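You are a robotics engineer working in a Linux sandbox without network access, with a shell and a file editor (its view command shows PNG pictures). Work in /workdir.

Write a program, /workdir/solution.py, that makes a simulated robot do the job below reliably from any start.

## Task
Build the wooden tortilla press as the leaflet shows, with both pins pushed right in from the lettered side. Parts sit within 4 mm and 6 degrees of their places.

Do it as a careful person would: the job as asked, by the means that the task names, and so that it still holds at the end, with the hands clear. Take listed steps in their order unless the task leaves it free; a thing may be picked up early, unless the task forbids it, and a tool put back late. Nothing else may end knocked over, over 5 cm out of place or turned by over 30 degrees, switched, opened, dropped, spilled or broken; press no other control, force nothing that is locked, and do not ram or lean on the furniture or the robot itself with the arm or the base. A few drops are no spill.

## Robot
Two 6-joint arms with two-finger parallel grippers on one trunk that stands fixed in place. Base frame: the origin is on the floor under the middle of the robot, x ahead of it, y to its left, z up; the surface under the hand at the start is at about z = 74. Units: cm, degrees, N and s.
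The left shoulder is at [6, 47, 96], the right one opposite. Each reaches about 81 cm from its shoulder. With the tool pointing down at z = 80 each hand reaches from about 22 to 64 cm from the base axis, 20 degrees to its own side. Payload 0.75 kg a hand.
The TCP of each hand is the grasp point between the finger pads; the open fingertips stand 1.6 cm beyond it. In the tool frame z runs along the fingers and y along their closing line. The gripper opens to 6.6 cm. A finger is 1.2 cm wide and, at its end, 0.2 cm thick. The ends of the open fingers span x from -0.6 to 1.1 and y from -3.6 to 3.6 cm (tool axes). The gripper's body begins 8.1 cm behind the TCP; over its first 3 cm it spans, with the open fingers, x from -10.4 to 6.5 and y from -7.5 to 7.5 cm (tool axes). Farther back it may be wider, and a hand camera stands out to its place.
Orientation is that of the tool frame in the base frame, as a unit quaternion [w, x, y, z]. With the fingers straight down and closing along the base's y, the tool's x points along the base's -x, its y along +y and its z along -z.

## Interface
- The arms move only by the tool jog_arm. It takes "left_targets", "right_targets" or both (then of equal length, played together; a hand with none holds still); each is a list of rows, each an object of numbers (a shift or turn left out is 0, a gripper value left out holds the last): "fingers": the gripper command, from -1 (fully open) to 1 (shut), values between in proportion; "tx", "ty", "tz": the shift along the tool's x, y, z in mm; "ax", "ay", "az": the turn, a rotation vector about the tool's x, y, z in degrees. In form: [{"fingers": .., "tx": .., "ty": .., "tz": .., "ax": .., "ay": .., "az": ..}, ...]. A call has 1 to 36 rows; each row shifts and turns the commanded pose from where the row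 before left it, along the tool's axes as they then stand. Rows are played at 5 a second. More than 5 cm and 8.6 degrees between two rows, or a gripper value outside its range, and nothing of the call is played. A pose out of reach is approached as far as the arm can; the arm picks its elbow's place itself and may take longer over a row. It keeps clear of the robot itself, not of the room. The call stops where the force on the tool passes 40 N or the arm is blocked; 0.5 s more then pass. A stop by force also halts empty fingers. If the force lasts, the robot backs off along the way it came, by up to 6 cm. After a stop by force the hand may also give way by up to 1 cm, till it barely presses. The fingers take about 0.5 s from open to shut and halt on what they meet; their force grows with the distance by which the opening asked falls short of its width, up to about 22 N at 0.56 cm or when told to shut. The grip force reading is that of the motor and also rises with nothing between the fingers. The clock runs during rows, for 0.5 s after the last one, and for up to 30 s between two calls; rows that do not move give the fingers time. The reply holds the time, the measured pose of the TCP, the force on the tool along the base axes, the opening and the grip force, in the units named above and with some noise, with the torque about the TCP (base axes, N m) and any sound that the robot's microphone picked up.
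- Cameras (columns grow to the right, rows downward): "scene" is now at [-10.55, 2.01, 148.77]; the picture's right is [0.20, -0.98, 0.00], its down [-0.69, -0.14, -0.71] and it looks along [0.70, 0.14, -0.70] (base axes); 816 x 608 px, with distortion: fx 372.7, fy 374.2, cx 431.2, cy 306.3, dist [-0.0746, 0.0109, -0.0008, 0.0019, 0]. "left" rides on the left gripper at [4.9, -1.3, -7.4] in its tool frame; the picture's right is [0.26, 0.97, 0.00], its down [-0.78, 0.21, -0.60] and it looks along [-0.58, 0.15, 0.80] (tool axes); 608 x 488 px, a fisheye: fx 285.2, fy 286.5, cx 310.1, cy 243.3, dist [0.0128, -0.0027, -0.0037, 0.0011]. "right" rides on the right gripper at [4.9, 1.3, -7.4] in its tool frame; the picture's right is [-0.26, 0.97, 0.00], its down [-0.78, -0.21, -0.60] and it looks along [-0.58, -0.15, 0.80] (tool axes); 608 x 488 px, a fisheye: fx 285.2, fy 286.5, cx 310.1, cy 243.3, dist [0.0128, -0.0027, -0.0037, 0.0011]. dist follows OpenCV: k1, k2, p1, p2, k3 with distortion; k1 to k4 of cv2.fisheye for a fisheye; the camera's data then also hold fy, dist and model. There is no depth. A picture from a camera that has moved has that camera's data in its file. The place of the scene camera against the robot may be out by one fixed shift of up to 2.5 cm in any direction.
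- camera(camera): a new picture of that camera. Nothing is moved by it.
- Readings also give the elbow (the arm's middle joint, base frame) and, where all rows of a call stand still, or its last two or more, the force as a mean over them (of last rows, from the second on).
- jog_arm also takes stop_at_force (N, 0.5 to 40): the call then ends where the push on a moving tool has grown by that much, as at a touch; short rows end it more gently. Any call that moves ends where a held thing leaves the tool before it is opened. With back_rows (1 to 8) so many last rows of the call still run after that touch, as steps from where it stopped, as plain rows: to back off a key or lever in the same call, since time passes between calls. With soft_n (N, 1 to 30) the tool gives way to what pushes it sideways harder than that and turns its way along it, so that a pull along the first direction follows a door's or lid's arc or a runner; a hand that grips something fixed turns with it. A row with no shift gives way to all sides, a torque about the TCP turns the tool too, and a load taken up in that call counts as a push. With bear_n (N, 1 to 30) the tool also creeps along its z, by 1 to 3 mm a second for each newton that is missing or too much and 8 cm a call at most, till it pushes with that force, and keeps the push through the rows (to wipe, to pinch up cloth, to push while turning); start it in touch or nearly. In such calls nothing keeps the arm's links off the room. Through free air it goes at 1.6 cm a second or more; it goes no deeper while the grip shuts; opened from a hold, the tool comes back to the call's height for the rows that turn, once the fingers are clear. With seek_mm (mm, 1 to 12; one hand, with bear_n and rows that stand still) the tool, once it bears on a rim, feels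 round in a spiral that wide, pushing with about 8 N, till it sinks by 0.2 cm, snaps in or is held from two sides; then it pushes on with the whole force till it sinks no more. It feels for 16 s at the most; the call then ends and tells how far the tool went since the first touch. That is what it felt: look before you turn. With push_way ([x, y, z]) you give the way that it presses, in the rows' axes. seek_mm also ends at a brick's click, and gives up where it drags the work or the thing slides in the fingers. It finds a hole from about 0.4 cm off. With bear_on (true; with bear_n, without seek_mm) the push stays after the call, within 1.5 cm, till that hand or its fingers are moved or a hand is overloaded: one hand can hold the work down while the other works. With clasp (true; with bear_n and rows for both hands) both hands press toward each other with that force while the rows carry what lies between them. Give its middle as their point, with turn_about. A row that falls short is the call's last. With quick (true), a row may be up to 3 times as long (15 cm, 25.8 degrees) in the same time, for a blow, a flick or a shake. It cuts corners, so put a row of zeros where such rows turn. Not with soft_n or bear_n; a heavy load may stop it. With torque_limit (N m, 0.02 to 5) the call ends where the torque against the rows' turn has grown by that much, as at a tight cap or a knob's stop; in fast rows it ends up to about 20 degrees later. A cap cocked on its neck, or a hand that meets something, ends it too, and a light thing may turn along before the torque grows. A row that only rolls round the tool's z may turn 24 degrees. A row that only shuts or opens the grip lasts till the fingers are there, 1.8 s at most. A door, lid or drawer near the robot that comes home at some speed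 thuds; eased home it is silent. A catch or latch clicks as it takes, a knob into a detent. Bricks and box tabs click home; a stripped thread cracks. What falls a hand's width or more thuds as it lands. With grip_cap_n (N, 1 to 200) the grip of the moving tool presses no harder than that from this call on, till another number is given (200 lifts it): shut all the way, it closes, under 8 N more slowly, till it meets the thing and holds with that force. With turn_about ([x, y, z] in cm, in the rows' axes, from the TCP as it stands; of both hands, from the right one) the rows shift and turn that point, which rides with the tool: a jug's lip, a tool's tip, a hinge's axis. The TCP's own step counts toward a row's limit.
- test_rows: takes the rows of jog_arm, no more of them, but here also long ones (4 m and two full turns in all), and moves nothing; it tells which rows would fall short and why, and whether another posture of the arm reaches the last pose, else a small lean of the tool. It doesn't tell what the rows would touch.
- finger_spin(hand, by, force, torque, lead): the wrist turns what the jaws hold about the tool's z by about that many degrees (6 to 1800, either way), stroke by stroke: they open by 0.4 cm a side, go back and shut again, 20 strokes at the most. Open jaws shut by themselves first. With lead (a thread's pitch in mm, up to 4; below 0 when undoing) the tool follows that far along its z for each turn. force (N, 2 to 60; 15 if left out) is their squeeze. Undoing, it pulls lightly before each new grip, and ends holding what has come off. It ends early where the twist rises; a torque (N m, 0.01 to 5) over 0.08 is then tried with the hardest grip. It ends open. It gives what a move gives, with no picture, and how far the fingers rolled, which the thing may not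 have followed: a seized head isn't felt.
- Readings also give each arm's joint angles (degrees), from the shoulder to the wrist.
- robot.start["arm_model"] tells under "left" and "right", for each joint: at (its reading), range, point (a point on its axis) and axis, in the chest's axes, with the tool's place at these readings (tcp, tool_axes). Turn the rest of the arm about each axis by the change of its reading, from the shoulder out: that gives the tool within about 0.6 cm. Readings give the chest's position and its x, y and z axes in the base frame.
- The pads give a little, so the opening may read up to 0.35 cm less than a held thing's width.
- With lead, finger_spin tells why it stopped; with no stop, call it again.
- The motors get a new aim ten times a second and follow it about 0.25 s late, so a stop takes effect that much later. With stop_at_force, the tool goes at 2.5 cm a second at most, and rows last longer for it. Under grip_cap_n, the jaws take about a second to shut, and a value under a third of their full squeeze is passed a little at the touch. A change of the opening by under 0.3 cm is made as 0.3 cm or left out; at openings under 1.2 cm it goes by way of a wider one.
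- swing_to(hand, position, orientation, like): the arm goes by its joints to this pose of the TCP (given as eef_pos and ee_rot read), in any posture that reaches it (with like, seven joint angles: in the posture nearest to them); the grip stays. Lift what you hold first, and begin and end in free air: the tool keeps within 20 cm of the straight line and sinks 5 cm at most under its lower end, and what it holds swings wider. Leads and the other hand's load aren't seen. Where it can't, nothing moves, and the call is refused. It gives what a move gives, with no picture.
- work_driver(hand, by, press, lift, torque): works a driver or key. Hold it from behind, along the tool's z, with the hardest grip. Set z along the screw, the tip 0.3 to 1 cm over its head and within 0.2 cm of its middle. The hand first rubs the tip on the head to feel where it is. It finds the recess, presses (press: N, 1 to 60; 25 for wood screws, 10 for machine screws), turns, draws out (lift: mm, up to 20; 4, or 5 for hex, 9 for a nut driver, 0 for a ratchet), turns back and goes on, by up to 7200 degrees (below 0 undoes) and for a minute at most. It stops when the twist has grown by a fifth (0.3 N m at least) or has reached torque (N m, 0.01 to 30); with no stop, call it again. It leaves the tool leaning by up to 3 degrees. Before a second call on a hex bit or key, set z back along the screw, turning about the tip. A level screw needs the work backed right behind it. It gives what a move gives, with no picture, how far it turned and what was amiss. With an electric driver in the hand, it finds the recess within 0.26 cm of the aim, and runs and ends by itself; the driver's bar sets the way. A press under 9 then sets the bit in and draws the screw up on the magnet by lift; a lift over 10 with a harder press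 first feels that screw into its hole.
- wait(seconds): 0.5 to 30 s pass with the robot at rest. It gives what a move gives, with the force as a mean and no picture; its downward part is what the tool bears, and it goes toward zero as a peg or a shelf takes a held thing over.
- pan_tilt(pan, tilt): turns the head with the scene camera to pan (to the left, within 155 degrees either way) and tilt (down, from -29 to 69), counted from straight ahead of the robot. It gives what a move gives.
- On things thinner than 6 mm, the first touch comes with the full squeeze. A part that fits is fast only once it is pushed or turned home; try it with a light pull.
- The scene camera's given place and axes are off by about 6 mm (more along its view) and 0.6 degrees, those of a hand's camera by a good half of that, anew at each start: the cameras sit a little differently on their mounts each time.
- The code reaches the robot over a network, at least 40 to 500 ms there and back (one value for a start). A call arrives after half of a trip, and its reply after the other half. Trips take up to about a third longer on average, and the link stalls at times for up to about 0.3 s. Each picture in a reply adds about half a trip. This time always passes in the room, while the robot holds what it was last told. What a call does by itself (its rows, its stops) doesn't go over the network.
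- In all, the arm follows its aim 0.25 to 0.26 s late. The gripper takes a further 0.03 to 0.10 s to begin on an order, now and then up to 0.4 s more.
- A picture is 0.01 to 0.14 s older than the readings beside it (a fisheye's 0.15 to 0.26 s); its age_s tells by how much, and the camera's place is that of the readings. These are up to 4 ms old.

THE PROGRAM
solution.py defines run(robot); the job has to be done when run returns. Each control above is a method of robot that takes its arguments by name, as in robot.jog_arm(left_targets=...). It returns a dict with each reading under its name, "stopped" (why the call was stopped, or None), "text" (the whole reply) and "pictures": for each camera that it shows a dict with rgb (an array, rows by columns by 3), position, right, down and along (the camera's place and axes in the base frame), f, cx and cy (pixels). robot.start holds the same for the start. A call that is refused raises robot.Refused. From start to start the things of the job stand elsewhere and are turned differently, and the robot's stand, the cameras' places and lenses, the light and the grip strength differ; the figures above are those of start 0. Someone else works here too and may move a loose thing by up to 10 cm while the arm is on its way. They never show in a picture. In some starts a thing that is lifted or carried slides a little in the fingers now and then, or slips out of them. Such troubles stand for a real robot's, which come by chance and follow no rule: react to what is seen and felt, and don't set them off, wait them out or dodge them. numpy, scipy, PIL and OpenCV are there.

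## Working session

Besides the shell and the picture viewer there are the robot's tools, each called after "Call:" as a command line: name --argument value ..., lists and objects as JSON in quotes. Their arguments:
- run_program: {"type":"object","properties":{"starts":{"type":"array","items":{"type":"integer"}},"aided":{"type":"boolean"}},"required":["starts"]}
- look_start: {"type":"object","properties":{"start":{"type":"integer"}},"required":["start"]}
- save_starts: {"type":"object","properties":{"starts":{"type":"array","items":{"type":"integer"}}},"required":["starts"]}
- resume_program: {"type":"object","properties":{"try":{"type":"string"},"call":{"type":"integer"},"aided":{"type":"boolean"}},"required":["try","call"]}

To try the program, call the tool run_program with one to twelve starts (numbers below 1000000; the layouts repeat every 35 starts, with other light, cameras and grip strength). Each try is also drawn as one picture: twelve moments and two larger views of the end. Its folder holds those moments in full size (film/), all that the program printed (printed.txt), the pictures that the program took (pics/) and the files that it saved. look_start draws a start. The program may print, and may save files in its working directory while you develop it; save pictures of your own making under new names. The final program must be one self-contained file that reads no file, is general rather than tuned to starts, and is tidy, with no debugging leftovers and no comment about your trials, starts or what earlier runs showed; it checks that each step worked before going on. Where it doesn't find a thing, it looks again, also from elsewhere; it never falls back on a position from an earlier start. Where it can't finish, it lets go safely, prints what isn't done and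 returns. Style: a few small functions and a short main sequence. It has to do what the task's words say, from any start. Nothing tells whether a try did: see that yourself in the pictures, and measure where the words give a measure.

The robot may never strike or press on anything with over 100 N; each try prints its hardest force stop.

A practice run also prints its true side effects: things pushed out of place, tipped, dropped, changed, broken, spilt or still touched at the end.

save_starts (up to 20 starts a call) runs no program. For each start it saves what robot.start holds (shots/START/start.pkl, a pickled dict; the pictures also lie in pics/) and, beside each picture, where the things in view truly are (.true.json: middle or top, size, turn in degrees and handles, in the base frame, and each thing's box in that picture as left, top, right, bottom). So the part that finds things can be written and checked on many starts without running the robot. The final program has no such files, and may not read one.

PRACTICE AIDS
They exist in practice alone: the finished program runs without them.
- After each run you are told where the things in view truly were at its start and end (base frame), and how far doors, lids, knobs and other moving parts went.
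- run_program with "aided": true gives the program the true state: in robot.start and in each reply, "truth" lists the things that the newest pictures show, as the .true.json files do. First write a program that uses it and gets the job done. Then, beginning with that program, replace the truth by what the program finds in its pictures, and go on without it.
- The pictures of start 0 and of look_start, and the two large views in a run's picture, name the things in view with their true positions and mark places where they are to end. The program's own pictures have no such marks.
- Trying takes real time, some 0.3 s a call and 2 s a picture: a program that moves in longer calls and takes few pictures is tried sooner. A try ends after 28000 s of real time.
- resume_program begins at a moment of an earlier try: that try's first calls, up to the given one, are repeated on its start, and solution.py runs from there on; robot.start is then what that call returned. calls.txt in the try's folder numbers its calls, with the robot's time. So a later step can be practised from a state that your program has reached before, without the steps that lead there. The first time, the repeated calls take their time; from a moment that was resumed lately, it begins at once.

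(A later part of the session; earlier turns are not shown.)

```bash
cd /workdir && grep -v "pic \|rival\|label\|  find" runs/037_start211/log.txt | cut -c1-900 | head -60
```

```text
 231.1 left mount 0.90 [ 0.53 -0.65 -1.    0.62 -0.72 -0.39]
 231.1 right mount 0.83 [-0.36  0.31  0.04  2.63 -2.35  0.72]
 231.1 CHECKPOINT
 231.1 vantage left [ 36.35  -5.39  85.48  -0.   -35.    -0.  ]
 252.4 vantage left [ 37.83   1.24  84.    -9.03 -21.8  -44.38]
 258.0 vantage left [ 42.71   3.66  84.   -15.04 -19.6  -73.93]
 269.7 vantage right [ 35.96  -7.73  85.09  -0.   -35.    -0.  ]
 277.0 vantage right [ 36.66 -12.61  83.39   6.02 -22.47  29.59]
 282.7 vantage right [ 47.88 -15.89  83.39  21.04 -16.14 103.41]
 295.9 CHECKPOINT
 295.9 hop tall post right 8.65 inf [ 34.86 -46.56] [ 54.86 -54.56] [  0.     0.8    9.   -69.28 -69.28 -69.28]
 308.1     SHORT wanted [   5.62   10.63  142.88    1.53   23.38 -161.63] at [ 26.   -44.82  79.26  -4.24  -1.86 165.81] time: 308.1 | left_eef_pos: [30.72, 55.27, 104.82] | left_ee_rot: [0.012, -0.03, 0.999, 0.019] | left_contact_force: [0.7, 0.4, 0.7] | left_ft_torque: [0.01, 0.0, -0.02] | left_gripper_width: 6.6 | left_finger_force: 0.0 | left_joint angles: [-17.2, -19.8, 0.0, 112.6, -1.7, 85.4, -13.7] | left_elbow: [1.7, 45.69, 126.22] | right_eef_pos: [26.13, -44.74, 81.46] | right_ee_rot: [-0.015, 0.993, -0.115, 0.027] | right_contact_force: [0.2, -0.1, 3.1] | right_ft_torque: [0.01, 0.25, -0.04] | right_gripper_width: 6.58 | right_finger_force: 0.0 | right_joint angles: [5.3, -6.4, 0.0, 153.1, 2.2, 29.8, -163.3] | right_elbow: [8.5, -46.79, 126.5] | right hand out of reach, approached as far as the arm can: row 3 (row 3: the arm would meet the robot's body; short by 0.5 cm and 0.0
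 308.1     lag right [-0.31 -5.8  -0.99  0.68  6.43 -1.67] F [ 0.2 -0.1  3.1] q [   5.    5.  142.    2.   30. -163.]
 308.1 TROUBLE the right arm did not get there
 315.1 CHECKPOINT
 315.1 hop tall post right 8.63 inf [ 34.89 -46.49] [ 54.89 -54.49] [  0.     0.8    9.   -69.28 -69.28 -69.28]
 327.3     SHORT wanted [   5.66   10.62  142.89    1.5    23.38 -161.53] at [ 25.99 -44.81  79.26  -4.24  -1.85 165.77] time: 327.3 | left_eef_pos: [30.7, 55.28, 104.86] | left_ee_rot: [0.012, -0.03, 0.999, 0.019] | left_contact_force: [0.7, 0.6, -1.0] | left_ft_torque: [-0.01, 0.02, 0.02] | left_gripper_width: 6.6 | left_finger_force: 0.1 | left_joint angles: [-17.2, -19.9, 0.0, 112.6, -1.7, 85.4, -13.7] | left_elbow: [1.6, 45.59, 126.21] | right_eef_pos: [26.29, -44.64, 81.31] | right_ee_rot: [-0.014, 0.992, -0.12, 0.028] | right_contact_force: [2.0, -0.2, 4.5] | right_ft_torque: [0.04, 0.22, -0.05] | right_gripper_width: 6.58 | right_finger_force: 0.1 | right_joint angles: [5.8, -5.7, 0.0, 152.9, 1.7, 29.4, -162.0] | right_elbow: [8.92, -46.68, 126.38] | right hand out of reach, approached as far as the arm can: row 3 (row 3: the arm would meet the robot's body; short by 0.5 cm and 0
 327.3     lag right [ 0.15 -5.12 -1.25  0.2   6.01 -0.47] F [ 2.  -0.2  4.5] q [   6.    6.  142.    2.   29. -162.]
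 327.3 TROUBLE the right arm did not get there
 334.2 CHECKPOINT
 334.2 hop tall post right 8.63 inf [ 34.9  -46.48] [ 54.9  -54.48] [  0.     0.8    9.   -69.28 -69.28 -69.28]
 346.5     lag right [ 0.15 -5.63 -0.88  0.42  5.88 -0.73] F [1.5 0.  2.9] q [   6.    5.  142.    2.   29. -162.]
 350.1     SHORT wanted [   5.66   11.47  142.95    1.41   22.45 -161.47] at [ 26.01 -44.83  78.96  -4.28  -1.77 165.78] time: 350.1 | left_eef_pos: [30.66, 55.27, 104.91] | left_ee_rot: [0.012, -0.03, 0.999, 0.019] | left_contact_force: [0.2, -0.2, -0.6] | left_ft_torque: [0.02, 0.0, -0.03] | left_gripper_width: 6.6 | left_finger_force: 0.0 | left_joint angles: [-17.2, -20.0, 0.0, 112.6, -1.7, 85.4, -13.7] | left_elbow: [1.6, 45.59, 126.21] | right_eef_pos: [26.04, -44.64, 81.61] | right_ee_rot: [-0.015, 0.992, -0.119, 0.029] | right_contact_force: [0.6, -0.1, 2.9] | right_ft_torque: [-0.02, 0.24, -0.01] | right_gripper_width: 5.19 | right_finger_force: 0.0 | right_joint angles: [5.8, -7.0, 0.0, 153.3, 1.9, 30.1, -162.2] | right_elbow: [8.31, -46.81, 126.51] | right hand out of reach, approached as far as the arm can: row 5 (row 5: the arm would meet the robot's body; short by 0.4 cm an
 350.1     lag right [ 0.13 -7.25 -0.89  0.48  7.65 -0.73] F [ 0.6 -0.1  2.9] q [   6.    4.  142.    2.   30. -162.]
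 350.1 TROUBLE it found no way there; nothing moved
 356.4 CHECKPOINT
 356.4 hop tall post right 8.62 inf [ 34.92 -46.48] [ 54.92 -54.48] [  0.     0.8    9.   -69.28 -69.28 -69.28]
 368.8     SHORT wanted [   5.72   10.69  142.83    1.49   23.37 -161.49] at [ 26.02 -44.79  79.25  -4.25  -1.85 165.8 ] time: 368.8 | left_eef_pos: [30.66, 55.27, 104.93] | left_ee_rot: [0.013, -0.03, 0.999, 0.019] | left_contact_force: [-0.6, -0.1, -0.2] | left_ft_torque: [-0.01, -0.01, -0.01] | left_gripper_width: 6.6 | left_finger_force: 0.0 | left_joint angles: [-17.2, -20.0, 0.0, 112.6, -1.7, 85.4, -13.7] | left_elbow: [1.6, 45.59, 126.21] | right_eef_pos: [25.91, -44.62, 81.5] | right_ee_rot: [-0.015, 0.993, -0.115, 0.024] | right_contact_force: [0.4, 0.1, 3.2] | right_ft_torque: [0.03, 0.18, -0.07] | right_gripper_width: 6.58 | right_finger_force: 0.1 | right_joint angles: [5.8, -6.6, 0.0, 153.2, 2.1, 30.4, -162.8] | right_elbow: [8.52, -46.68, 126.48] | right hand out of reach, approached as far as the arm can: row 2 (row 2: the arm would meet the robot's body; short by 0.3 cm a
 368.8     lag right [ 0.06 -6.07 -0.87  0.6   7.03 -1.31] F [0.4 0.1 3.2] q [   6.    5.  142.    2.   30. -163.]
 368.8 TROUBLE it found no way there; nothing moved
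 375.0 CHECKPOINT
 375.0 hop tall post right 8.62 inf [ 34.94 -46.46] [ 54.94 -54.46] [  0.     0.8    9.   -69.28 -69.28 -69.28]
 387.1     SHORT wanted [   5.67   10.7   142.83    1.47   23.36 -161.55] at [ 26.02 -44.81  79.24  -4.25  -1.83 165.83] time: 387.1 | left_eef_pos: [30.65, 55.27, 104.94] | left_ee_rot: [0.013, -0.03, 0.999, 0.019] | left_contact_force: [0.8, 0.2, 0.8] | left_ft_torque: [0.05, 0.0, 0.02] | left_gripper_width: 6.6 | left_finger_force: 0.1 | left_joint angles: [-17.2, -20.0, 0.0, 112.6, -1.7, 85.4, -13.7] | left_elbow: [1.52, 45.6, 126.21] | right_eef_pos: [26.02, -44.58, 81.46] | right_ee_rot: [-0.012, 0.993, -0.116, 0.023] | right_contact_force: [0.7, 0.8, 3.7] | right_ft_torque: [-0.07, 0.2, 0.03] | right_gripper_width: 6.58 | right_finger_force: 0.1 | right_joint angles: [6.0, -6.2, 0.0, 152.9, 1.6, 30.4, -162.1] | right_elbow: [8.61, -46.68, 126.5] | right hand out of reach, approached as far as the arm can: row 3 (row 3: the arm would meet the robot's body; short by 0.5 cm and 0.0 d
 387.1     lag right [ 0.36 -5.69 -1.16  0.15  7.06 -0.55] F [0.7 0.8 3.7] q [   6.    5.  142.    2.   30. -162.]
 387.1 TROUBLE it found no way there; nothing moved
 393.3 CHECKPOINT
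 393.3 hop tall post right 8.62 inf [ 34.95 -46.46] [ 54.95 -54.46] [  0.     0.8    9.   -69.28 -69.28 -69.28]
 405.5     SHORT wanted [   5.69   10.67  142.82    1.48   23.41 -161.54] at [ 26.03 -44.8   79.26  -4.25  -1.84 165.83] time: 405.5 | left_eef_pos: [30.65, 55.27, 104.94] | left_ee_rot: [0.013, -0.03, 0.999, 0.02] | left_contact_force: [0.3, -0.3, 0.3] | left_ft_torque: [-0.02, 0.02, -0.02] | left_gripper_width: 6.6 | left_finger_force: 0.0 | left_joint angles: [-17.2, -20.0, 0.0, 112.6, -1.7, 85.4, -13.7] | left_elbow: [1.52, 45.6, 126.21] | right_eef_pos: [25.97, -44.72, 81.55] | right_ee_rot: [-0.015, 0.992, -0.122, 0.025] | right_contact_force: [1.8, 1.1, 3.9] | right_ft_torque: [-0.01, 0.15, -0.04] | right_gripper_width: 6.58 | right_finger_force: 0.1 | right_joint angles: [5.6, -6.8, 0.0, 153.2, 1.8, 30.3, -161.9] | right_elbow: [8.38, -46.78, 126.5] | right hand out of reach, approached as far as the arm can: row 3 (row 3: the arm would meet the robot's body; short by 0.5 cm and 
 405.5     lag right [-0.09 -6.23 -0.83  0.33  6.9  -0.36] F [1.8 1.1 3.9] q [   6.    4.  142.    2.   30. -162.]
 405.5 TROUBLE it found no way there; nothing moved
 411.8 CHECKPOINT
 411.8 hop tall post right 8.61 inf [ 34.96 -46.46] [ 54.96 -54.46] [  0.     0.8    9.   -69.28 -69.28 -69.28]
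 424.0     SHORT wanted [   5.73   10.68  142.8     1.45   23.42 -161.37] at [ 26.03 -44.79  79.26  -4.22  -1.82 165.73] time: 424.0 | left_eef_pos: [30.65, 55.27, 104.94] | left_ee_rot: [0.013, -0.03, 0.999, 0.02] | left_contact_force: [-1.0, 0.3, 0.0] | left_ft_torque: [0.0, 0.0, 0.02] | left_gripper_width: 6.6 | left_finger_force: 0.0 | left_joint angles: [-17.2, -20.0, 0.0, 112.6, -1.7, 85.4, -13.7] | left_elbow: [1.52, 45.6, 126.21] | right_eef_pos: [26.03, -44.59, 81.48] | right_ee_rot: [-0.016, 0.993, -0.114, 0.026] | right_contact_force: [1.2, -0.6, 4.3] | right_ft_torque: [-0.05, 0.19, 0.06] | right_gripper_width: 6.58 | right_finger_force: 0.0 | right_joint angles: [5.8, -6.4, 0.0, 153.1, 2.1, 30.0, -162.9] | right_elbow: [8.5, -46.68, 126.5] | right hand out of reach, approached as far as the arm can: row 3 (row 3: the arm would meet the robot's body; short by 0.5 cm and 0.0 d
 424.0     lag right [ 0.08 -5.88 -0.91  0.66  6.6  -1.53] F [ 1.2 -0.6  4.3] q [   6.    5.  142.    2.   30. -163.]
 424.0 TROUBLE it found no way there; nothing moved
 430.2 CHECKPOINT
 430.2 left offsets [ 0.93 -0.07  0.24 -1.51  1.84  4.36] [0.17 0.31 0.48 0.15 0.26 0.44] bias [-0.04 -0.   -0.02 -0.19 -0.06  0.1   0.07  0.01 -0.16 -0.02  0.22  0.16]
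 430.2 right offsets [ 1.32  0.52 -0.32 -3.99  0.17 -0.11] [0.2  0.2  0.34 0.12 0.19 0.39] bias [ 0.47 -0.16 -0.08 -0.2   0.04 -0.27  0.32 -0.26 -0.3   0.    0.11 -0.34]
 430.2 real s 429.93
```

```bash
cd /workdir && ls && ls tmp | head -50 && wc -l src/*.py && diff -r src src_036 && echo same
```

```text
__pycache__
build.py
cal4.pkl
calib.py
ck.py
ckload.py
dbg.py
e1.py
e2.py
e3.py
ed.py
err8.pkl
exp_cal.py
fin.py
kin.py
lay.py
lib0.py
m.sh
mont.py
off
off.sh
pics
runs
shots
sl.py
solution.py
src
src_018
src_021
src_023pre
src_024
src_026
src_032
src_034
src_036
start0
t1.py
t10.py
t11.py
t12.py
t13.py
t14.py
t15.py
t16.py
t17.py
t18.py
t19.py
t2.py
t20.py
t21.py
t22.py
t3.py
t30.py
t31.py
t32.py
t33.py
t34.py
t35.py
t36.py
t37.py
t38.py
t39.py
t4.py
t40.py
t41.py
t42.py
t5.py
t50.py
t51.py
t52.py
t53.py
t54.py
t55.py
t56.py
t57.py
t58.py
t59.py
t6.py
t60.py
t61.py
t62.py
t63.py
t64.py
t65.py
t66.py
t67.py
t68.py
t69.py
t7.py
t70.py
t71.py
t72.py
t73.py
t74.py
t75.py
t76.py
t77.py
t78.py
t79.py
t8.py
t9.py
tmp
top.py
v
vis.py
027_1.pkl
028_1.pkl
029_1.pkl
030_1.pkl
032_1.pkl
034_1.pkl
036_1.pkl
038_1.pkl
040_1.pkl
all2.txt
all3.txt
all4.txt
all5.txt
ck
d
label.pkl
layouts.pkl
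log.txt
n1.txt
n2.txt
p1.txt
p2.txt
src_016
stopafter
sv
t22_all.txt
t22_rand.txt
t54rows.pkl
v.jpg
v1.jpg
  223 src/a_geom.py
  143 src/b_vision.py
  154 src/c_world.py
  248 src/d_arm.py
  163 src/e_survey.py
  422 src/f_plan.py
  569 src/g_job.py
 1922 total
same
```

```bash
cd /workdir && cat src/a_geom.py src/d_arm.py
```

```text
"""Builds the wooden tortilla press: posts, plate, pin, lever, pin.

The parts are found by their colours and outlines, and a Kalman filter keeps their places
together with the errors of the arms and cameras. Units are cm and degrees; a pose is a
4 x 4 matrix, and most functions also take stacks of poses.
"""
import itertools

import cv2
import numpy as np
from numpy.linalg import inv, norm
from scipy.ndimage import grey_erosion, morphological_gradient, uniform_filter
from scipy.spatial.distance import cdist
from scipy.spatial.transform import Rotation

TABLE = 74.0
OPEN = 6.6


class Trouble(Exception):
    """A step did not go as planned."""


# ---------------------------------------------------------------- poses

def unit(v):
    return v / (norm(v, axis=-1, keepdims=True) + 1e-12)


def pose(at=(0, 0, 0), turn=(0, 0, 0)):
    at, turn = np.broadcast_arrays(np.array(at, float), np.array(turn, float))
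    T = np.zeros(at.shape[:-1] + (4, 4))
    turned = Rotation.from_rotvec(turn.reshape(-1, 3).copy(), degrees=True)
    T[..., :3, :3] = turned.as_matrix().reshape(at.shape + (3,))
    T[..., :3, 3], T[..., 3, 3] = at, 1
    return T


def pose6(v):
    return pose(v[..., :3], v[..., 3:])


def six(T):
    """Shift and rotation vector of a pose."""
    turn = Rotation.from_matrix(T[..., :3, :3].reshape(-1, 3, 3)).as_rotvec(degrees=True)
    return np.concatenate([T[..., :3, 3], turn.reshape(T.shape[:-2] + (3,))], -1)


def about(axis, degrees):
    return pose(turn=np.multiply.outer(degrees, np.eye(3)["xyz".index(axis)]))


def on_table(x, y, yaw):
    return pose(np.stack(np.broadcast_arrays(x, y, TABLE), -1)) @ about("z", yaw)


def bearing(way):
    return np.degrees(np.arctan2(way[..., 1], way[..., 0]))


def heading(T):
    return bearing(T[..., 0])


def raised(T, height):
    return pose((0, 0, height)) @ T


def flat(T):
    return on_table(T[0, 3], T[1, 3], heading(T))


def put(T, points):
    return np.asarray(points, float) @ np.swapaxes(T[..., :3, :3], -1, -2) + T[..., None, :3, 3]


def between(A, B):
    """Poses along the straight way from A to B."""
    step = six(inv(A) @ B)
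    count = int(max(norm(step[:3]), norm(step[3:]) / 5)) + 1
    return A @ pose6(np.outer(np.arange(1, count + 1) / count, step))


def grid(*axes):
    return np.stack(np.meshgrid(*axes, indexing="ij"), -1).reshape(-1, len(axes))


# ---------------------------------------------------------------- shapes

def loft(x0, x1, near, far=None):
    """A convex piece between two (y, z) sections."""
    return np.array([[(x0, *p) for p in near], [(x1, *p) for p in (near if far is None else far)]], float)


def box(x0, x1, y0, y1, z0, z1):
    return loft(x0, x1, [(y0, z0), (y1, z0), (y1, z1), (y0, z1)])


def disc(radius, z, corners=20):
    angle = np.arange(corners) * 2 * np.pi / corners
    return np.c_[radius * np.cos(angle), z + radius * np.sin(angle)]


def lathe(z, *profile):
    """Round pieces along x at height z, from (x, radius) pairs."""
    return [loft(x0, x1, disc(r0, z), disc(r1, z)) for (x0, r0), (x1, r1) in zip(profile, profile[1:])]


def bore(x, z, half_width):
    """The two rims of a pin hole."""
    return [(np.array([(x + a, s * half_width, b) for a, b in disc(0.69, z, 16)]), np.array([0.0, s, 0]))
            for s in (-1, 1)]


class Shape:
    """A solid of convex pieces, with points spread along its edges."""
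    SHARP, ROUND, RIM = range(3)

    def __init__(self, tone, pieces, rims=(), bevel=0.0, step=0.35, smooth=False):
        self.tone, self.bevel, self.smooth = tone, bevel, smooth
        self.pieces = [p.reshape(-1, 3) for p in pieces]
        self.corners = np.vstack(self.pieces)
        self.middle, self.top = (self.corners.min(0) + self.corners.max(0)) / 2, self.corners[:, 2].max()
        self.planes = np.tile([0, 0, 0, -1.0], (len(pieces), max(p.shape[1] for p in pieces) + 2, 1))
        edges = [(a, b, out, out, self.RIM) for rim, out in rims for a, b in zip(rim, np.roll(rim, -1, 0))]
        for planes, (A, B) in zip(self.planes, pieces):
            n, A2, B2 = len(A), np.roll(A, -1, 0), np.roll(B, -1, 0)
            caps = [np.cross(C[1] - C[0], C[2] - C[0]) for C in (A, B)]
            out, on = unit(np.vstack([np.cross(A2 - A, B - A), *caps])), np.vstack([A, A[0], B[0]])
            out *= np.sign(((on - (A + B).mean(0) / 2) * out).sum(1))[:, None]
            planes[:n + 2] = np.c_[out, -(out * on).sum(1)]
            for i in range(n):
                edges += [(A[i], A2[i], out[i], out[n], self.SHARP), (B[i], B2[i], out[i], out[n + 1], self.SHARP),
                          (A[i], B[i], out[(i - 1) % n], out[i], self.ROUND if n > 8 else self.SHARP)]
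        self.spread_points(edges, step)

    def spread_points(self, edges, step):
        """Samples the edges and drops the seams between pieces."""
        counts = [max(1, round(norm(e[1] - e[0]) / step)) for e in edges]
        a, b, face1, face2, kind = (np.repeat(v, counts, 0) for v in map(np.array, zip(*edges)))
        points = a + (b - a) * np.concatenate([(np.arange(c) + 0.5) / c for c in counts])[:, None]
        along = unit(b - a)
        fill = np.mean([self.inside(points + 0.02 * (np.cos(t) * face1 + np.sin(t) * np.cross(along, face1)))
                        for t in (np.arange(24) + 0.5) * np.pi / 12], 0)
        keep = (kind == self.RIM) | np.where(kind == self.ROUND, fill < 0.55, (abs(fill - 0.5) > 0.1) & (fill < 0.9))
        self.points, self.along, self.face1, self.face2, self.kind, self.hollow = (
            v[keep] for v in (points, along, face1, face2, kind, fill > 0.55))

    def inside(self, points):
        return ((self.planes[..., :3] @ points.T + self.planes[..., 3:]).max(1) < 0).any(0)

    def hides(self, eye, points, shrink=0.02):
        """Which points lie behind the solid, seen from the eye."""
        rate = self.planes[..., :3] @ (points - eye).T
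        rate = np.where(abs(rate) < 1e-9, 1e-9, rate)
        t = -(self.planes[..., :3] @ eye + self.planes[..., 3] + shrink)[..., None] / rate
        return (np.where(rate < 0, t, 0).max(1).clip(0) < np.where(rate > 0, t, 1).min(1).clip(None, 1)).any(0)

    def seen(self, eye):
        """The edge points that the eye sees: places, directions, outward ways, and which are on the contour."""
        ray = unit(eye - self.points)
        lit1, lit2 = (self.face1 * ray).sum(1), (self.face2 * ray).sum(1)
        sharp, contour = self.kind == self.SHARP, (lit1 * lit2 < 0) & ~self.hollow
        ok = np.where(self.kind == self.ROUND, contour, np.maximum(lit1, lit2) > 0.12) | self.hollow & sharp
        ok[ok] = ~self.hides(eye, self.points[ok])
        corner = (self.face1 + self.face2) / (1 + (self.face1 * self.face2).sum(1))[:, None]
        out = unit(np.cross(self.along, ray))
        out *= np.where((corner * out).sum(1) < 0, -1, 1)[:, None]
        if self.smooth:
            ok[ok] = ~self.hides(eye, eye + 3 * (self.points + 0.04 * out - eye)[ok], 0)
        rounding = (np.where(contour[:, None], out, unit(corner)) - corner) * (sharp & ~self.hollow)[:, None]
        return (self.points + self.bevel * rounding)[ok], self.along[ok], out[ok], contour[ok]


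def base_shape():
    pieces = [box(-12, 12, -8.5, 8.5, 0, 1.2), box(-8.2, 8.2, -8.5, 8.5, 1.2, 2.8)]
    for x0, x1 in (-12, -8.2), (8.2, 12):
        pieces.append(loft(x0, x1, [(-1.45, 1.2), (1.45, 1.2), (1.95, 2.8), (-1.95, 2.8)]))
        pieces += [loft(x0, x1, [(s * 4.85, 1.2), (s * 8.5, 1.2), (s * 8.5, 2.8), (s * 4.35, 2.8)]) for s in (-1, 1)]
    return Shape("dark", pieces, bevel=0.1)


def post_shape(height):
    foot = loft(-1.6, 1.6, [(-1.6, 0), (1.6, 0), (1.1, 1.6), (-1.1, 1.6)])
    return Shape("light", [foot, box(-1.6, 1.6, -1.1, 1.1, 1.6, height)], bore(0, height - 2, 1.1), 0.04, 0.25)


def finger_shape(opening, sections):
    """Both fingers in the tool frame, from sections (z, x from, x to, thickness)."""
    pieces = []
    for s in -1, 1:
        rings = [[(x, s * (opening / 2 + y), z) for x, y in ((x0, 0), (x1, 0), (x1, thick), (x0, thick))]
                 for z, x0, x1, thick in sections]
        pieces += [np.array(pair) for pair in zip(rings, rings[1:])]
    return Shape("black", pieces, step=0.25)


FINGER = [(1.58, -0.11, 0.89, 0.09), (-2, -0.73, 1.83, 0.92), (-4, -1.2, 2.6, 3.6), (-8, -2, 2.6, 3.6)]
GRIPPER = Shape("black", [box(-4, 6.5, -7.5, 7.5, -12, -7), box(-4, 4, -4, 4, -24, -12)], step=9)
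SHAPES = {
    "base": base_shape(),
    "short post": post_shape(7.3),
    "tall post": post_shape(10.1),
    "plate": Shape("dark", [box(-8, 8, -8, 8, 0, 2.2), box(-11.4, 6, -1.95, 1.95, 2.2, 5.2)],
                   bore(-9.8, 3.7, 1.95), 0.12),
    "lever": Shape("light", [box(-5.55, 12.95, -1.95, 1.95, 0, 2.6)]
                   + lathe(1.3, (-12.95, 1), (-12.6, 1.25), (-7.2, 1.05), (-5.55, 1.2)), bore(11.35, 1.3, 1.95), 0.03),
    "pin": Shape("dark", lathe(0, (-2, 0.85), (-1.75, 1.09), (0, 1.09)) + lathe(0, (0, 0.6), (8.6, 0.6), (9.3, 0.28)),
                 step=0.25, smooth=True),
    "pin rest": Shape("light", [box(-5.5, 5.5, -3, 3, 0, 1.6)]),
    "leaflet": Shape("grey", [np.array([[(x, y, z) for x, z in ((0, 0), (0.3, 0), (13.7, 26.5), (13.4, 26.5))]
                                         for y in (-21, 21)], float)], step=1),
}
RESTS = {kind: [np.eye(4)] for kind in SHAPES} | {
    "pin": [pose((0, 0, 2.2)), pose((0, 0, 1.1), (0, 3.4, 0))],
    "lever": [np.eye(4), pose((0, 1.3, 1.95), (90, 0, 0))],
    **{kind: [np.eye(4), pose((0, 0, 1.6), (0, 90, 0)), pose((0, 0, 1.6), (90 + tilt, 0, 0))]
       for kind, tilt in (("short post", 3.9), ("tall post", 2.8))}}
HOLES = {"short post": (0, 0, 5.3), "tall post": (0, 0, 8.1), "plate": (-9.8, 0, 3.7), "lever": (11.35, 0, 1.3)}
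PLAY = {"short post": (0.12, 0.08, 0.03, 1, 0.5, 1.2), "tall post": (0.12, 0.08, 0.03, 1, 0.5, 1.2),
        "plate": (0.12, 0.1, 0.01, 0.05, 0.05, 1), "lever": (0.15, 0.15, 0.01, 0.05, 0.05, 1.2),
        "pin": (0.1, 0.2, 0.05, 0.6, 0.6, 0.6)}
MASS = {"plate": 0.46, "lever": 0.14, "tall post": 0.045, "short post": 0.035, "pin": 0.015}


# ---------------------------------------------------------------- arms

UPPER, FORE, HAND, BEND = 30.6, 30.0, 20.0, 11.23
LIMITS = np.array([[-170, -80, 12, -170, 5, -173], [170, 81, 160, 170, 124, 173]])
DOWN = about("y", 180)


def forward(side, q):
    """The tool's pose for waist, shoulder, elbow, roll, pitch and spin."""
    T = pose((6, 47 * side, 96))
    for length, axis, angle in zip((0, 0, UPPER, FORE, 0, HAND), "zyyzyz", np.moveaxis(q, -1, 0)):
        T = T @ pose((0, 0, length)) @ about(axis, angle)
    return T


def backward(side, T):
    """The joints for a tool pose; the elbow is straight where the pose is out of reach."""
    x, y, z = np.moveaxis(T[..., :3, 3] - HAND * T[..., :3, 2] - (6, 47 * side, 96), -1, 0)
    elbow = np.arccos(np.clip((x * x + y * y + z * z - UPPER ** 2 - FORE ** 2) / (2 * UPPER * FORE), -1, 1))
    shoulder = np.arctan2(np.hypot(x, y), z) - np.arctan2(FORE * np.sin(elbow), UPPER + FORE * np.cos(elbow))
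    waist, shoulder, elbow = np.degrees([np.arctan2(y, x), shoulder, elbow])
    R = about("y", -shoulder - elbow) @ about("z", -waist) @ T
    wrist = [np.arctan2(R[..., 1, 2], R[..., 0, 2]), np.arccos(R[..., 2, 2].clip(-1, 1)),
             np.arctan2(R[..., 2, 1], -R[..., 2, 0])]
    return np.stack([waist, shoulder, elbow, *np.degrees(wrist)], -1)


def radii(q):
    """How far out the elbow, the wrist and the tool are."""
    _, shoulder, elbow, roll, pitch, _ = np.radians(np.moveaxis(q, -1, 0))
    hand = np.sin(shoulder + elbow) * np.cos(pitch) + np.cos(shoulder + elbow) * np.sin(pitch) * np.cos(roll)
    return np.cumsum([UPPER * np.sin(shoulder), FORE * np.sin(shoulder + elbow), HAND * hand], 0)


def strain(q, mass=0.0):
    """A cost that grows toward the limits of the joints and of the shoulder's strength, and is infinite beyond."""
    elbow, wrist, tool = radii(q)
    moment = 0.9 * (elbow + wrist) + (0.4 + mass) * tool
    room = np.stack([q[..., 2] - 14, 150 - q[..., 2], 80 - q[..., 1], 110 - abs(q[..., 3]),
                     q[..., 4] - 12, 118 - q[..., 4], 168 - abs(q[..., 5]), 1.3 * (122 - moment)], -1)
    return np.where(room.min(-1) > 0, (np.clip(1 - room / 22, 0, 1) ** 2).sum(-1), np.inf)


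def hand_points(opening):
    """Points on the outside of the gripper, in the tool frame."""
    fingers = [(x, s * (opening / 2 + y), z) for s in (-1, 1) for z in np.linspace(1.6, -8, 9)
               for x in (0.17 * z - 0.4, 0.4, 1.3 - 0.25 * max(z, -5)) for y in (0, min(1.1 - 0.55 * z, 3.8))]
    body = grid(np.linspace(-10.4, 6.5, 9), np.linspace(-7.5, 7.5, 8), [-8.1])
    back = grid([-10.4, -2, 6.5], [-7.5, -2.5, 2.5, 7.5], [-11.1, -14])
    return np.vstack([fingers, body, back])


def clearance(some, others):
    """The least gap between two sets of points with radii."""
    return (cdist(some[0], others[0]) - some[1][:, None] - others[1]).min()


class Arm:
    """One arm with its camera. Poses are the true ones, as far as the filter knows them."""
    SLACK = np.array([0.06, 0.06, 0.06, 0.15, 0.15, 0.15])

    def __init__(self, world, name):
        self.world, self.robot, self.belief, self.name = world, world.robot, world.belief, name
        self.side = 1 if name == "left" else -1
        self.offsets = self.belief.block([1, 0.8, 0.85, 2.4, 1.7, 2.2])
        self.skew = self.belief.block([0.15, 0.15, 0.2, 0.35, 0.35, 0.3])
        self.slack = self.belief.block(self.SLACK)
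        self.drift, self.bias, self.load = np.zeros(6), np.zeros((2, 6)), None
        self.mass, self.origin, self.shut = 0.0, None, False
        self.read(self.robot.start)
        self.aim, self.unsure = self.q - self.lag(self.q), True
        self.find_mount(Picture(self.robot.start["pictures"][name]))

    def read(self, reply):
        self.posture = list(map(float, reply[self.name + "_joint angles"]))
        q = np.delete(self.posture, 2)
        q = q * [-self.side, 1, 1, -self.side, 1, -self.side] + [0, BEND, -BEND, 0, 0, 0]
        places = forward(self.side, q + np.vstack([np.zeros(6), 0.1 * np.eye(6)]))[:, :3, 3]
        J = (places[1:] - places[0]).T / 0.1
        self.q = q + J.T @ np.linalg.solve(J @ J.T + 0.2 * np.eye(3), reply[self.name + "_eef_pos"] - places[0])
        self.opening, self.time = reply[self.name + "_gripper_width"], reply["time"]

    def find_mount(self, picture):
        """Finds the camera's place on the gripper from the fingertips in a picture."""
        self.table_colour = picture.table_colour
        T = inv(picture.pose) @ forward(self.side, self.q)
        prior = np.diag(np.square([0.3, 0.3, 0.4, 1.5, 1.5, 1.5]))
        score, error, _ = fit(picture, finger_shape(self.opening, FINGER[:2]), T, prior)
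        dbg.log(self.name, "mount", score, error)  #D
        self.mount = inv(T @ pose(error[:3] * (score > 0.7)))

    def pose(self, x=None):
        x = self.belief.x if x is None else x
        return forward(self.side, self.q + x[..., self.offsets]) @ pose6(x[..., self.skew] + x[..., self.slack])

    def joints(self, T):
        """The readings at which the tool is at T."""
        x = self.belief.x
        return backward(self.side, T @ inv(pose6(x[self.skew] + x[self.slack]))) - x[self.offsets]

    def other(self):
        return self.world.arms[self.side > 0]

    def solids(self, T):
        """What the hand hides things with, at the tool pose T."""
        return [(finger_shape(min(self.opening + 0.55, OPEN), FINGER), T), (GRIPPER, T)]

    def look(self):
        picture = Picture(dbg.truth(self.robot.camera(camera=self.name))["pictures"][self.name], self.table_colour)
        other = self.other().solids(inv(self.pose() @ self.mount) @ self.other().pose())
        return View(self.world, picture, lambda x: self.pose(x) @ self.mount, self.solids(inv(self.mount))[:1] + other)

    def lag(self, q):
        """Reading less command of each joint: friction and sag, for the way in which it last went."""
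        upper, fore = np.sin(np.radians([q[1], q[1] + q[2]]))
        rising = [-0.12, -0.1 + 0.36 * upper + 0.22 * fore, 0.15, -0.15, -0.17, -0.1] + self.bias[1]
        falling = [0.13, 0.22 + 1.44 * upper + 0.96 * fore, 0.68, 0.12, 0.27, 0.1] + self.bias[0]
        elbow, _, tool = radii(q)
        sag = self.mass * np.array([0, 0.045 * tool, 0.05 * (tool - elbow), 0, 0, 0])
        return falling + (rising - falling) * (self.drift + 1) / 2 + sag

    def play(self, rows, free=True):
        slack = self.SLACK * (1 if free and self.mass < 0.3 else 2.5)
        rows = dbg.drop(self, rows)  #D
        for start in range(0, len(rows), 36):
            reply = self.robot.jog_arm(**{self.name + "_targets": rows[start:start + 36]})
            before = self.q
            self.read(reply)
            self.belief.fade(self.slack, slack, 0.93 * np.exp(-abs(self.q - before).max() / 25))
            dbg.moved(self, reply)  #D
            if reply["stopped"]:
                self.aim, self.unsure = self.q, True
                raise Trouble(f"the {self.name} arm was stopped: {reply['stopped']}")
        dbg.dropped(self)  #D

    def follow(self, way, speed, free=True):
        """Goes through these joint readings, at most speed cm a row, and makes up for the joints' lag."""
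        way = np.vstack([self.q, way.clip(*LIMITS)])
        tools = forward(self.side, way)
        steps = six(inv(tools[:-1]) @ tools[1:])
        lengths = np.maximum(norm(steps[:, :3], axis=1), abs(np.diff(way, axis=0)).max(1) / 2) + 1e-6
        marks = np.r_[0, np.cumsum(lengths)]
        ramp = np.arange(1, int(marks[-1] / speed + 0.7 * min(marks[-1], 4)) + 2)
        pace = np.cumsum(np.minimum(np.minimum(ramp, ramp[::-1]), 3))
        rows, last = [], self.q
        for q in np.array([np.interp(pace / pace[-1] * marks[-1], marks, joint) for joint in way.T]).T:
            self.drift = np.clip(self.drift + (q - last) / 0.08, -1, 1)
            last, before, self.aim = q, forward(self.side, self.aim), q - self.lag(q)
            step = six(inv(before) @ forward(self.side, self.aim))
            parts = int(max(norm(step[:3]) / 4.8, norm(step[3:]) / 8.3)) + 1
            stops = before @ pose6(np.outer(np.arange(parts + 1) / parts, step))
            rows += [dict(zip(("tx", "ty", "tz", "ax", "ay", "az"), map(float, row * (10, 10, 10, 1, 1, 1))))
                     for row in six(inv(stops[:-1]) @ stops[1:])]
        self.play(rows + [{"tx": 0.0}], free)
        dbg.followed(self, last, free)  #D
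        if abs(self.q - last).max() > 6:
            self.aim = (self.q - self.lag(self.q)).clip(*LIMITS)
            self.swing()
            raise Trouble(f"the {self.name} arm did not get there")
        if free:
            self.bias += np.array([self.drift == -1, self.drift == 1]) * 0.4 * np.clip(self.q - last, -1, 1)

    def trace(self, *poses):
        """Joint readings along straight ways through these poses; out of reach, the hand only falls short."""
        q = np.unwrap(self.joints(np.vstack([poses[:1], *map(between, poses, poses[1:])])), period=360, axis=0)
        return (q + np.outer((LIMITS[0, 2] - q[:, 2]).clip(0), [0, -0.5, 1, 0, -0.5, 0])).clip(*LIMITS)

    def slide(self, *poses, speed=1.0, free=True):
        self.follow(self.trace(self.pose(), *poses)[1:], speed, free)

    def reach(self, T, within=0.12, point=(0, 0, 0), tries=5, free=True):
        """A straight move, repeated till a point of the tool is this near its place."""
        for _ in range(tries):
            self.slide(T, free=free)
            miss = norm(put(T, [point]) - put(self.pose(), [point]))
            dbg.log("    reach", miss)  #D
            if miss < within:
                return

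    def hull(self):
        """Points on the gripper and on what it holds."""
        points = hand_points(self.opening)
        if self.load is None:
            return points
        shape = self.load.shape
        return np.vstack([points, put(inv(self.pose()) @ self.load.pose(), [*shape.points[::6], *shape.corners])])

    def route(self, T):
        """Joint readings that lead up, over what is in the way and down to T, and their gap to the other arm."""
        here, hull, relief = self.pose(), self.hull(), self.world.relief(1.5, self.load)
        routes, other = [], self.other().outside(self.other().q)
        for drawn_in in np.outer([0, 1, 2], [0, -10, 18, 0, -8, 0]):
            for level in np.arange(min(here[2, 3], T[2, 3], 118), 120, 1.5):
                up, down = (self.trace(P, raised(P, max(level - P[2, 3], 0))) for P in (here, T))
                across = np.linspace(up[-1], down[-1], 40) + np.outer(np.sin(np.linspace(0, np.pi, 40)), drawn_in)
                if relief.gap(forward(self.side, across.clip(*LIMITS) + self.belief.x[self.offsets]), hull).min() > 1:
                    break
            way = np.vstack([up[1:], across, down[::-1]])
            routes.append((way, clearance(self.outside(way[::3]), other)))
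            if routes[-1][1] > 3:
                break
        return max(routes, key=lambda route: route[1])

    def travel(self, T):
        self.follow(self.route(T)[0], 3.5 if self.load is None else 2.5)

    def outside(self, q):
        """Points on the hand and inside the wrist and forearm for these readings, and the arm's radius at each."""
        q = np.reshape(q, (-1, 6)) + self.belief.x[self.offsets]
        tools, hand = forward(self.side, q), np.vstack([hand_points(OPEN), (0, 0, -15)])
        elbow = put(pose((6, 47 * self.side, 96)) @ about("z", q[:, 0]) @ about("y", q[:, 1]), [(0, 0, UPPER)])
        wrist = put(tools, [(0, 0, -HAND)])
        points = np.concatenate([put(tools, hand), wrist + np.linspace(0, 1, 7)[:, None] * (elbow - wrist)], 1)
        return points.reshape(-1, 3), np.tile(np.r_[np.zeros(len(hand) - 1), np.full(8, 4.0)], len(q))

    def grip(self, opening):
        self.shut = opening == 0
        self.play([{"fingers": float(np.clip(1 - 2 * opening / OPEN, -1, 1))}, {"tx": 0.0}])

    def bear(self, load):
        """Takes on a load or none; the arm bends a little differently then."""
        mass = MASS[load.kind] if load else 0.0
        self.belief.loosen(self.slack, 8 * (mass - self.mass) * self.SLACK)
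        self.load, self.mass = load, mass

    def holds(self):
        """Whether the load is still between the fingers."""
        if self.load:
            self.grip(0)
        return self.load is not None and self.opening > 1.5

    def swing(self):
        """Swings to the aim, near as it is, so that the commanded pose is known for certain."""
        aim = forward(self.side, self.aim)
        turn = np.roll(Rotation.from_matrix(aim[:3, :3]).as_quat(), 1)
        self.read(self.robot.swing_to(hand=self.name, position=aim[:3, 3].tolist(), orientation=turn.tolist(),
                                      like=self.posture))
        self.bias[:], self.unsure = 0, False

    def park(self):
        """Goes out of the way."""
        T = pose((30, 55 * self.side, 105)) @ DOWN
        if norm(self.pose()[:3, 3] - T[:3, 3]) > 4:
            self.travel(T)
        if self.unsure or abs(self.bias).max() > 0.8:
            self.swing()
```

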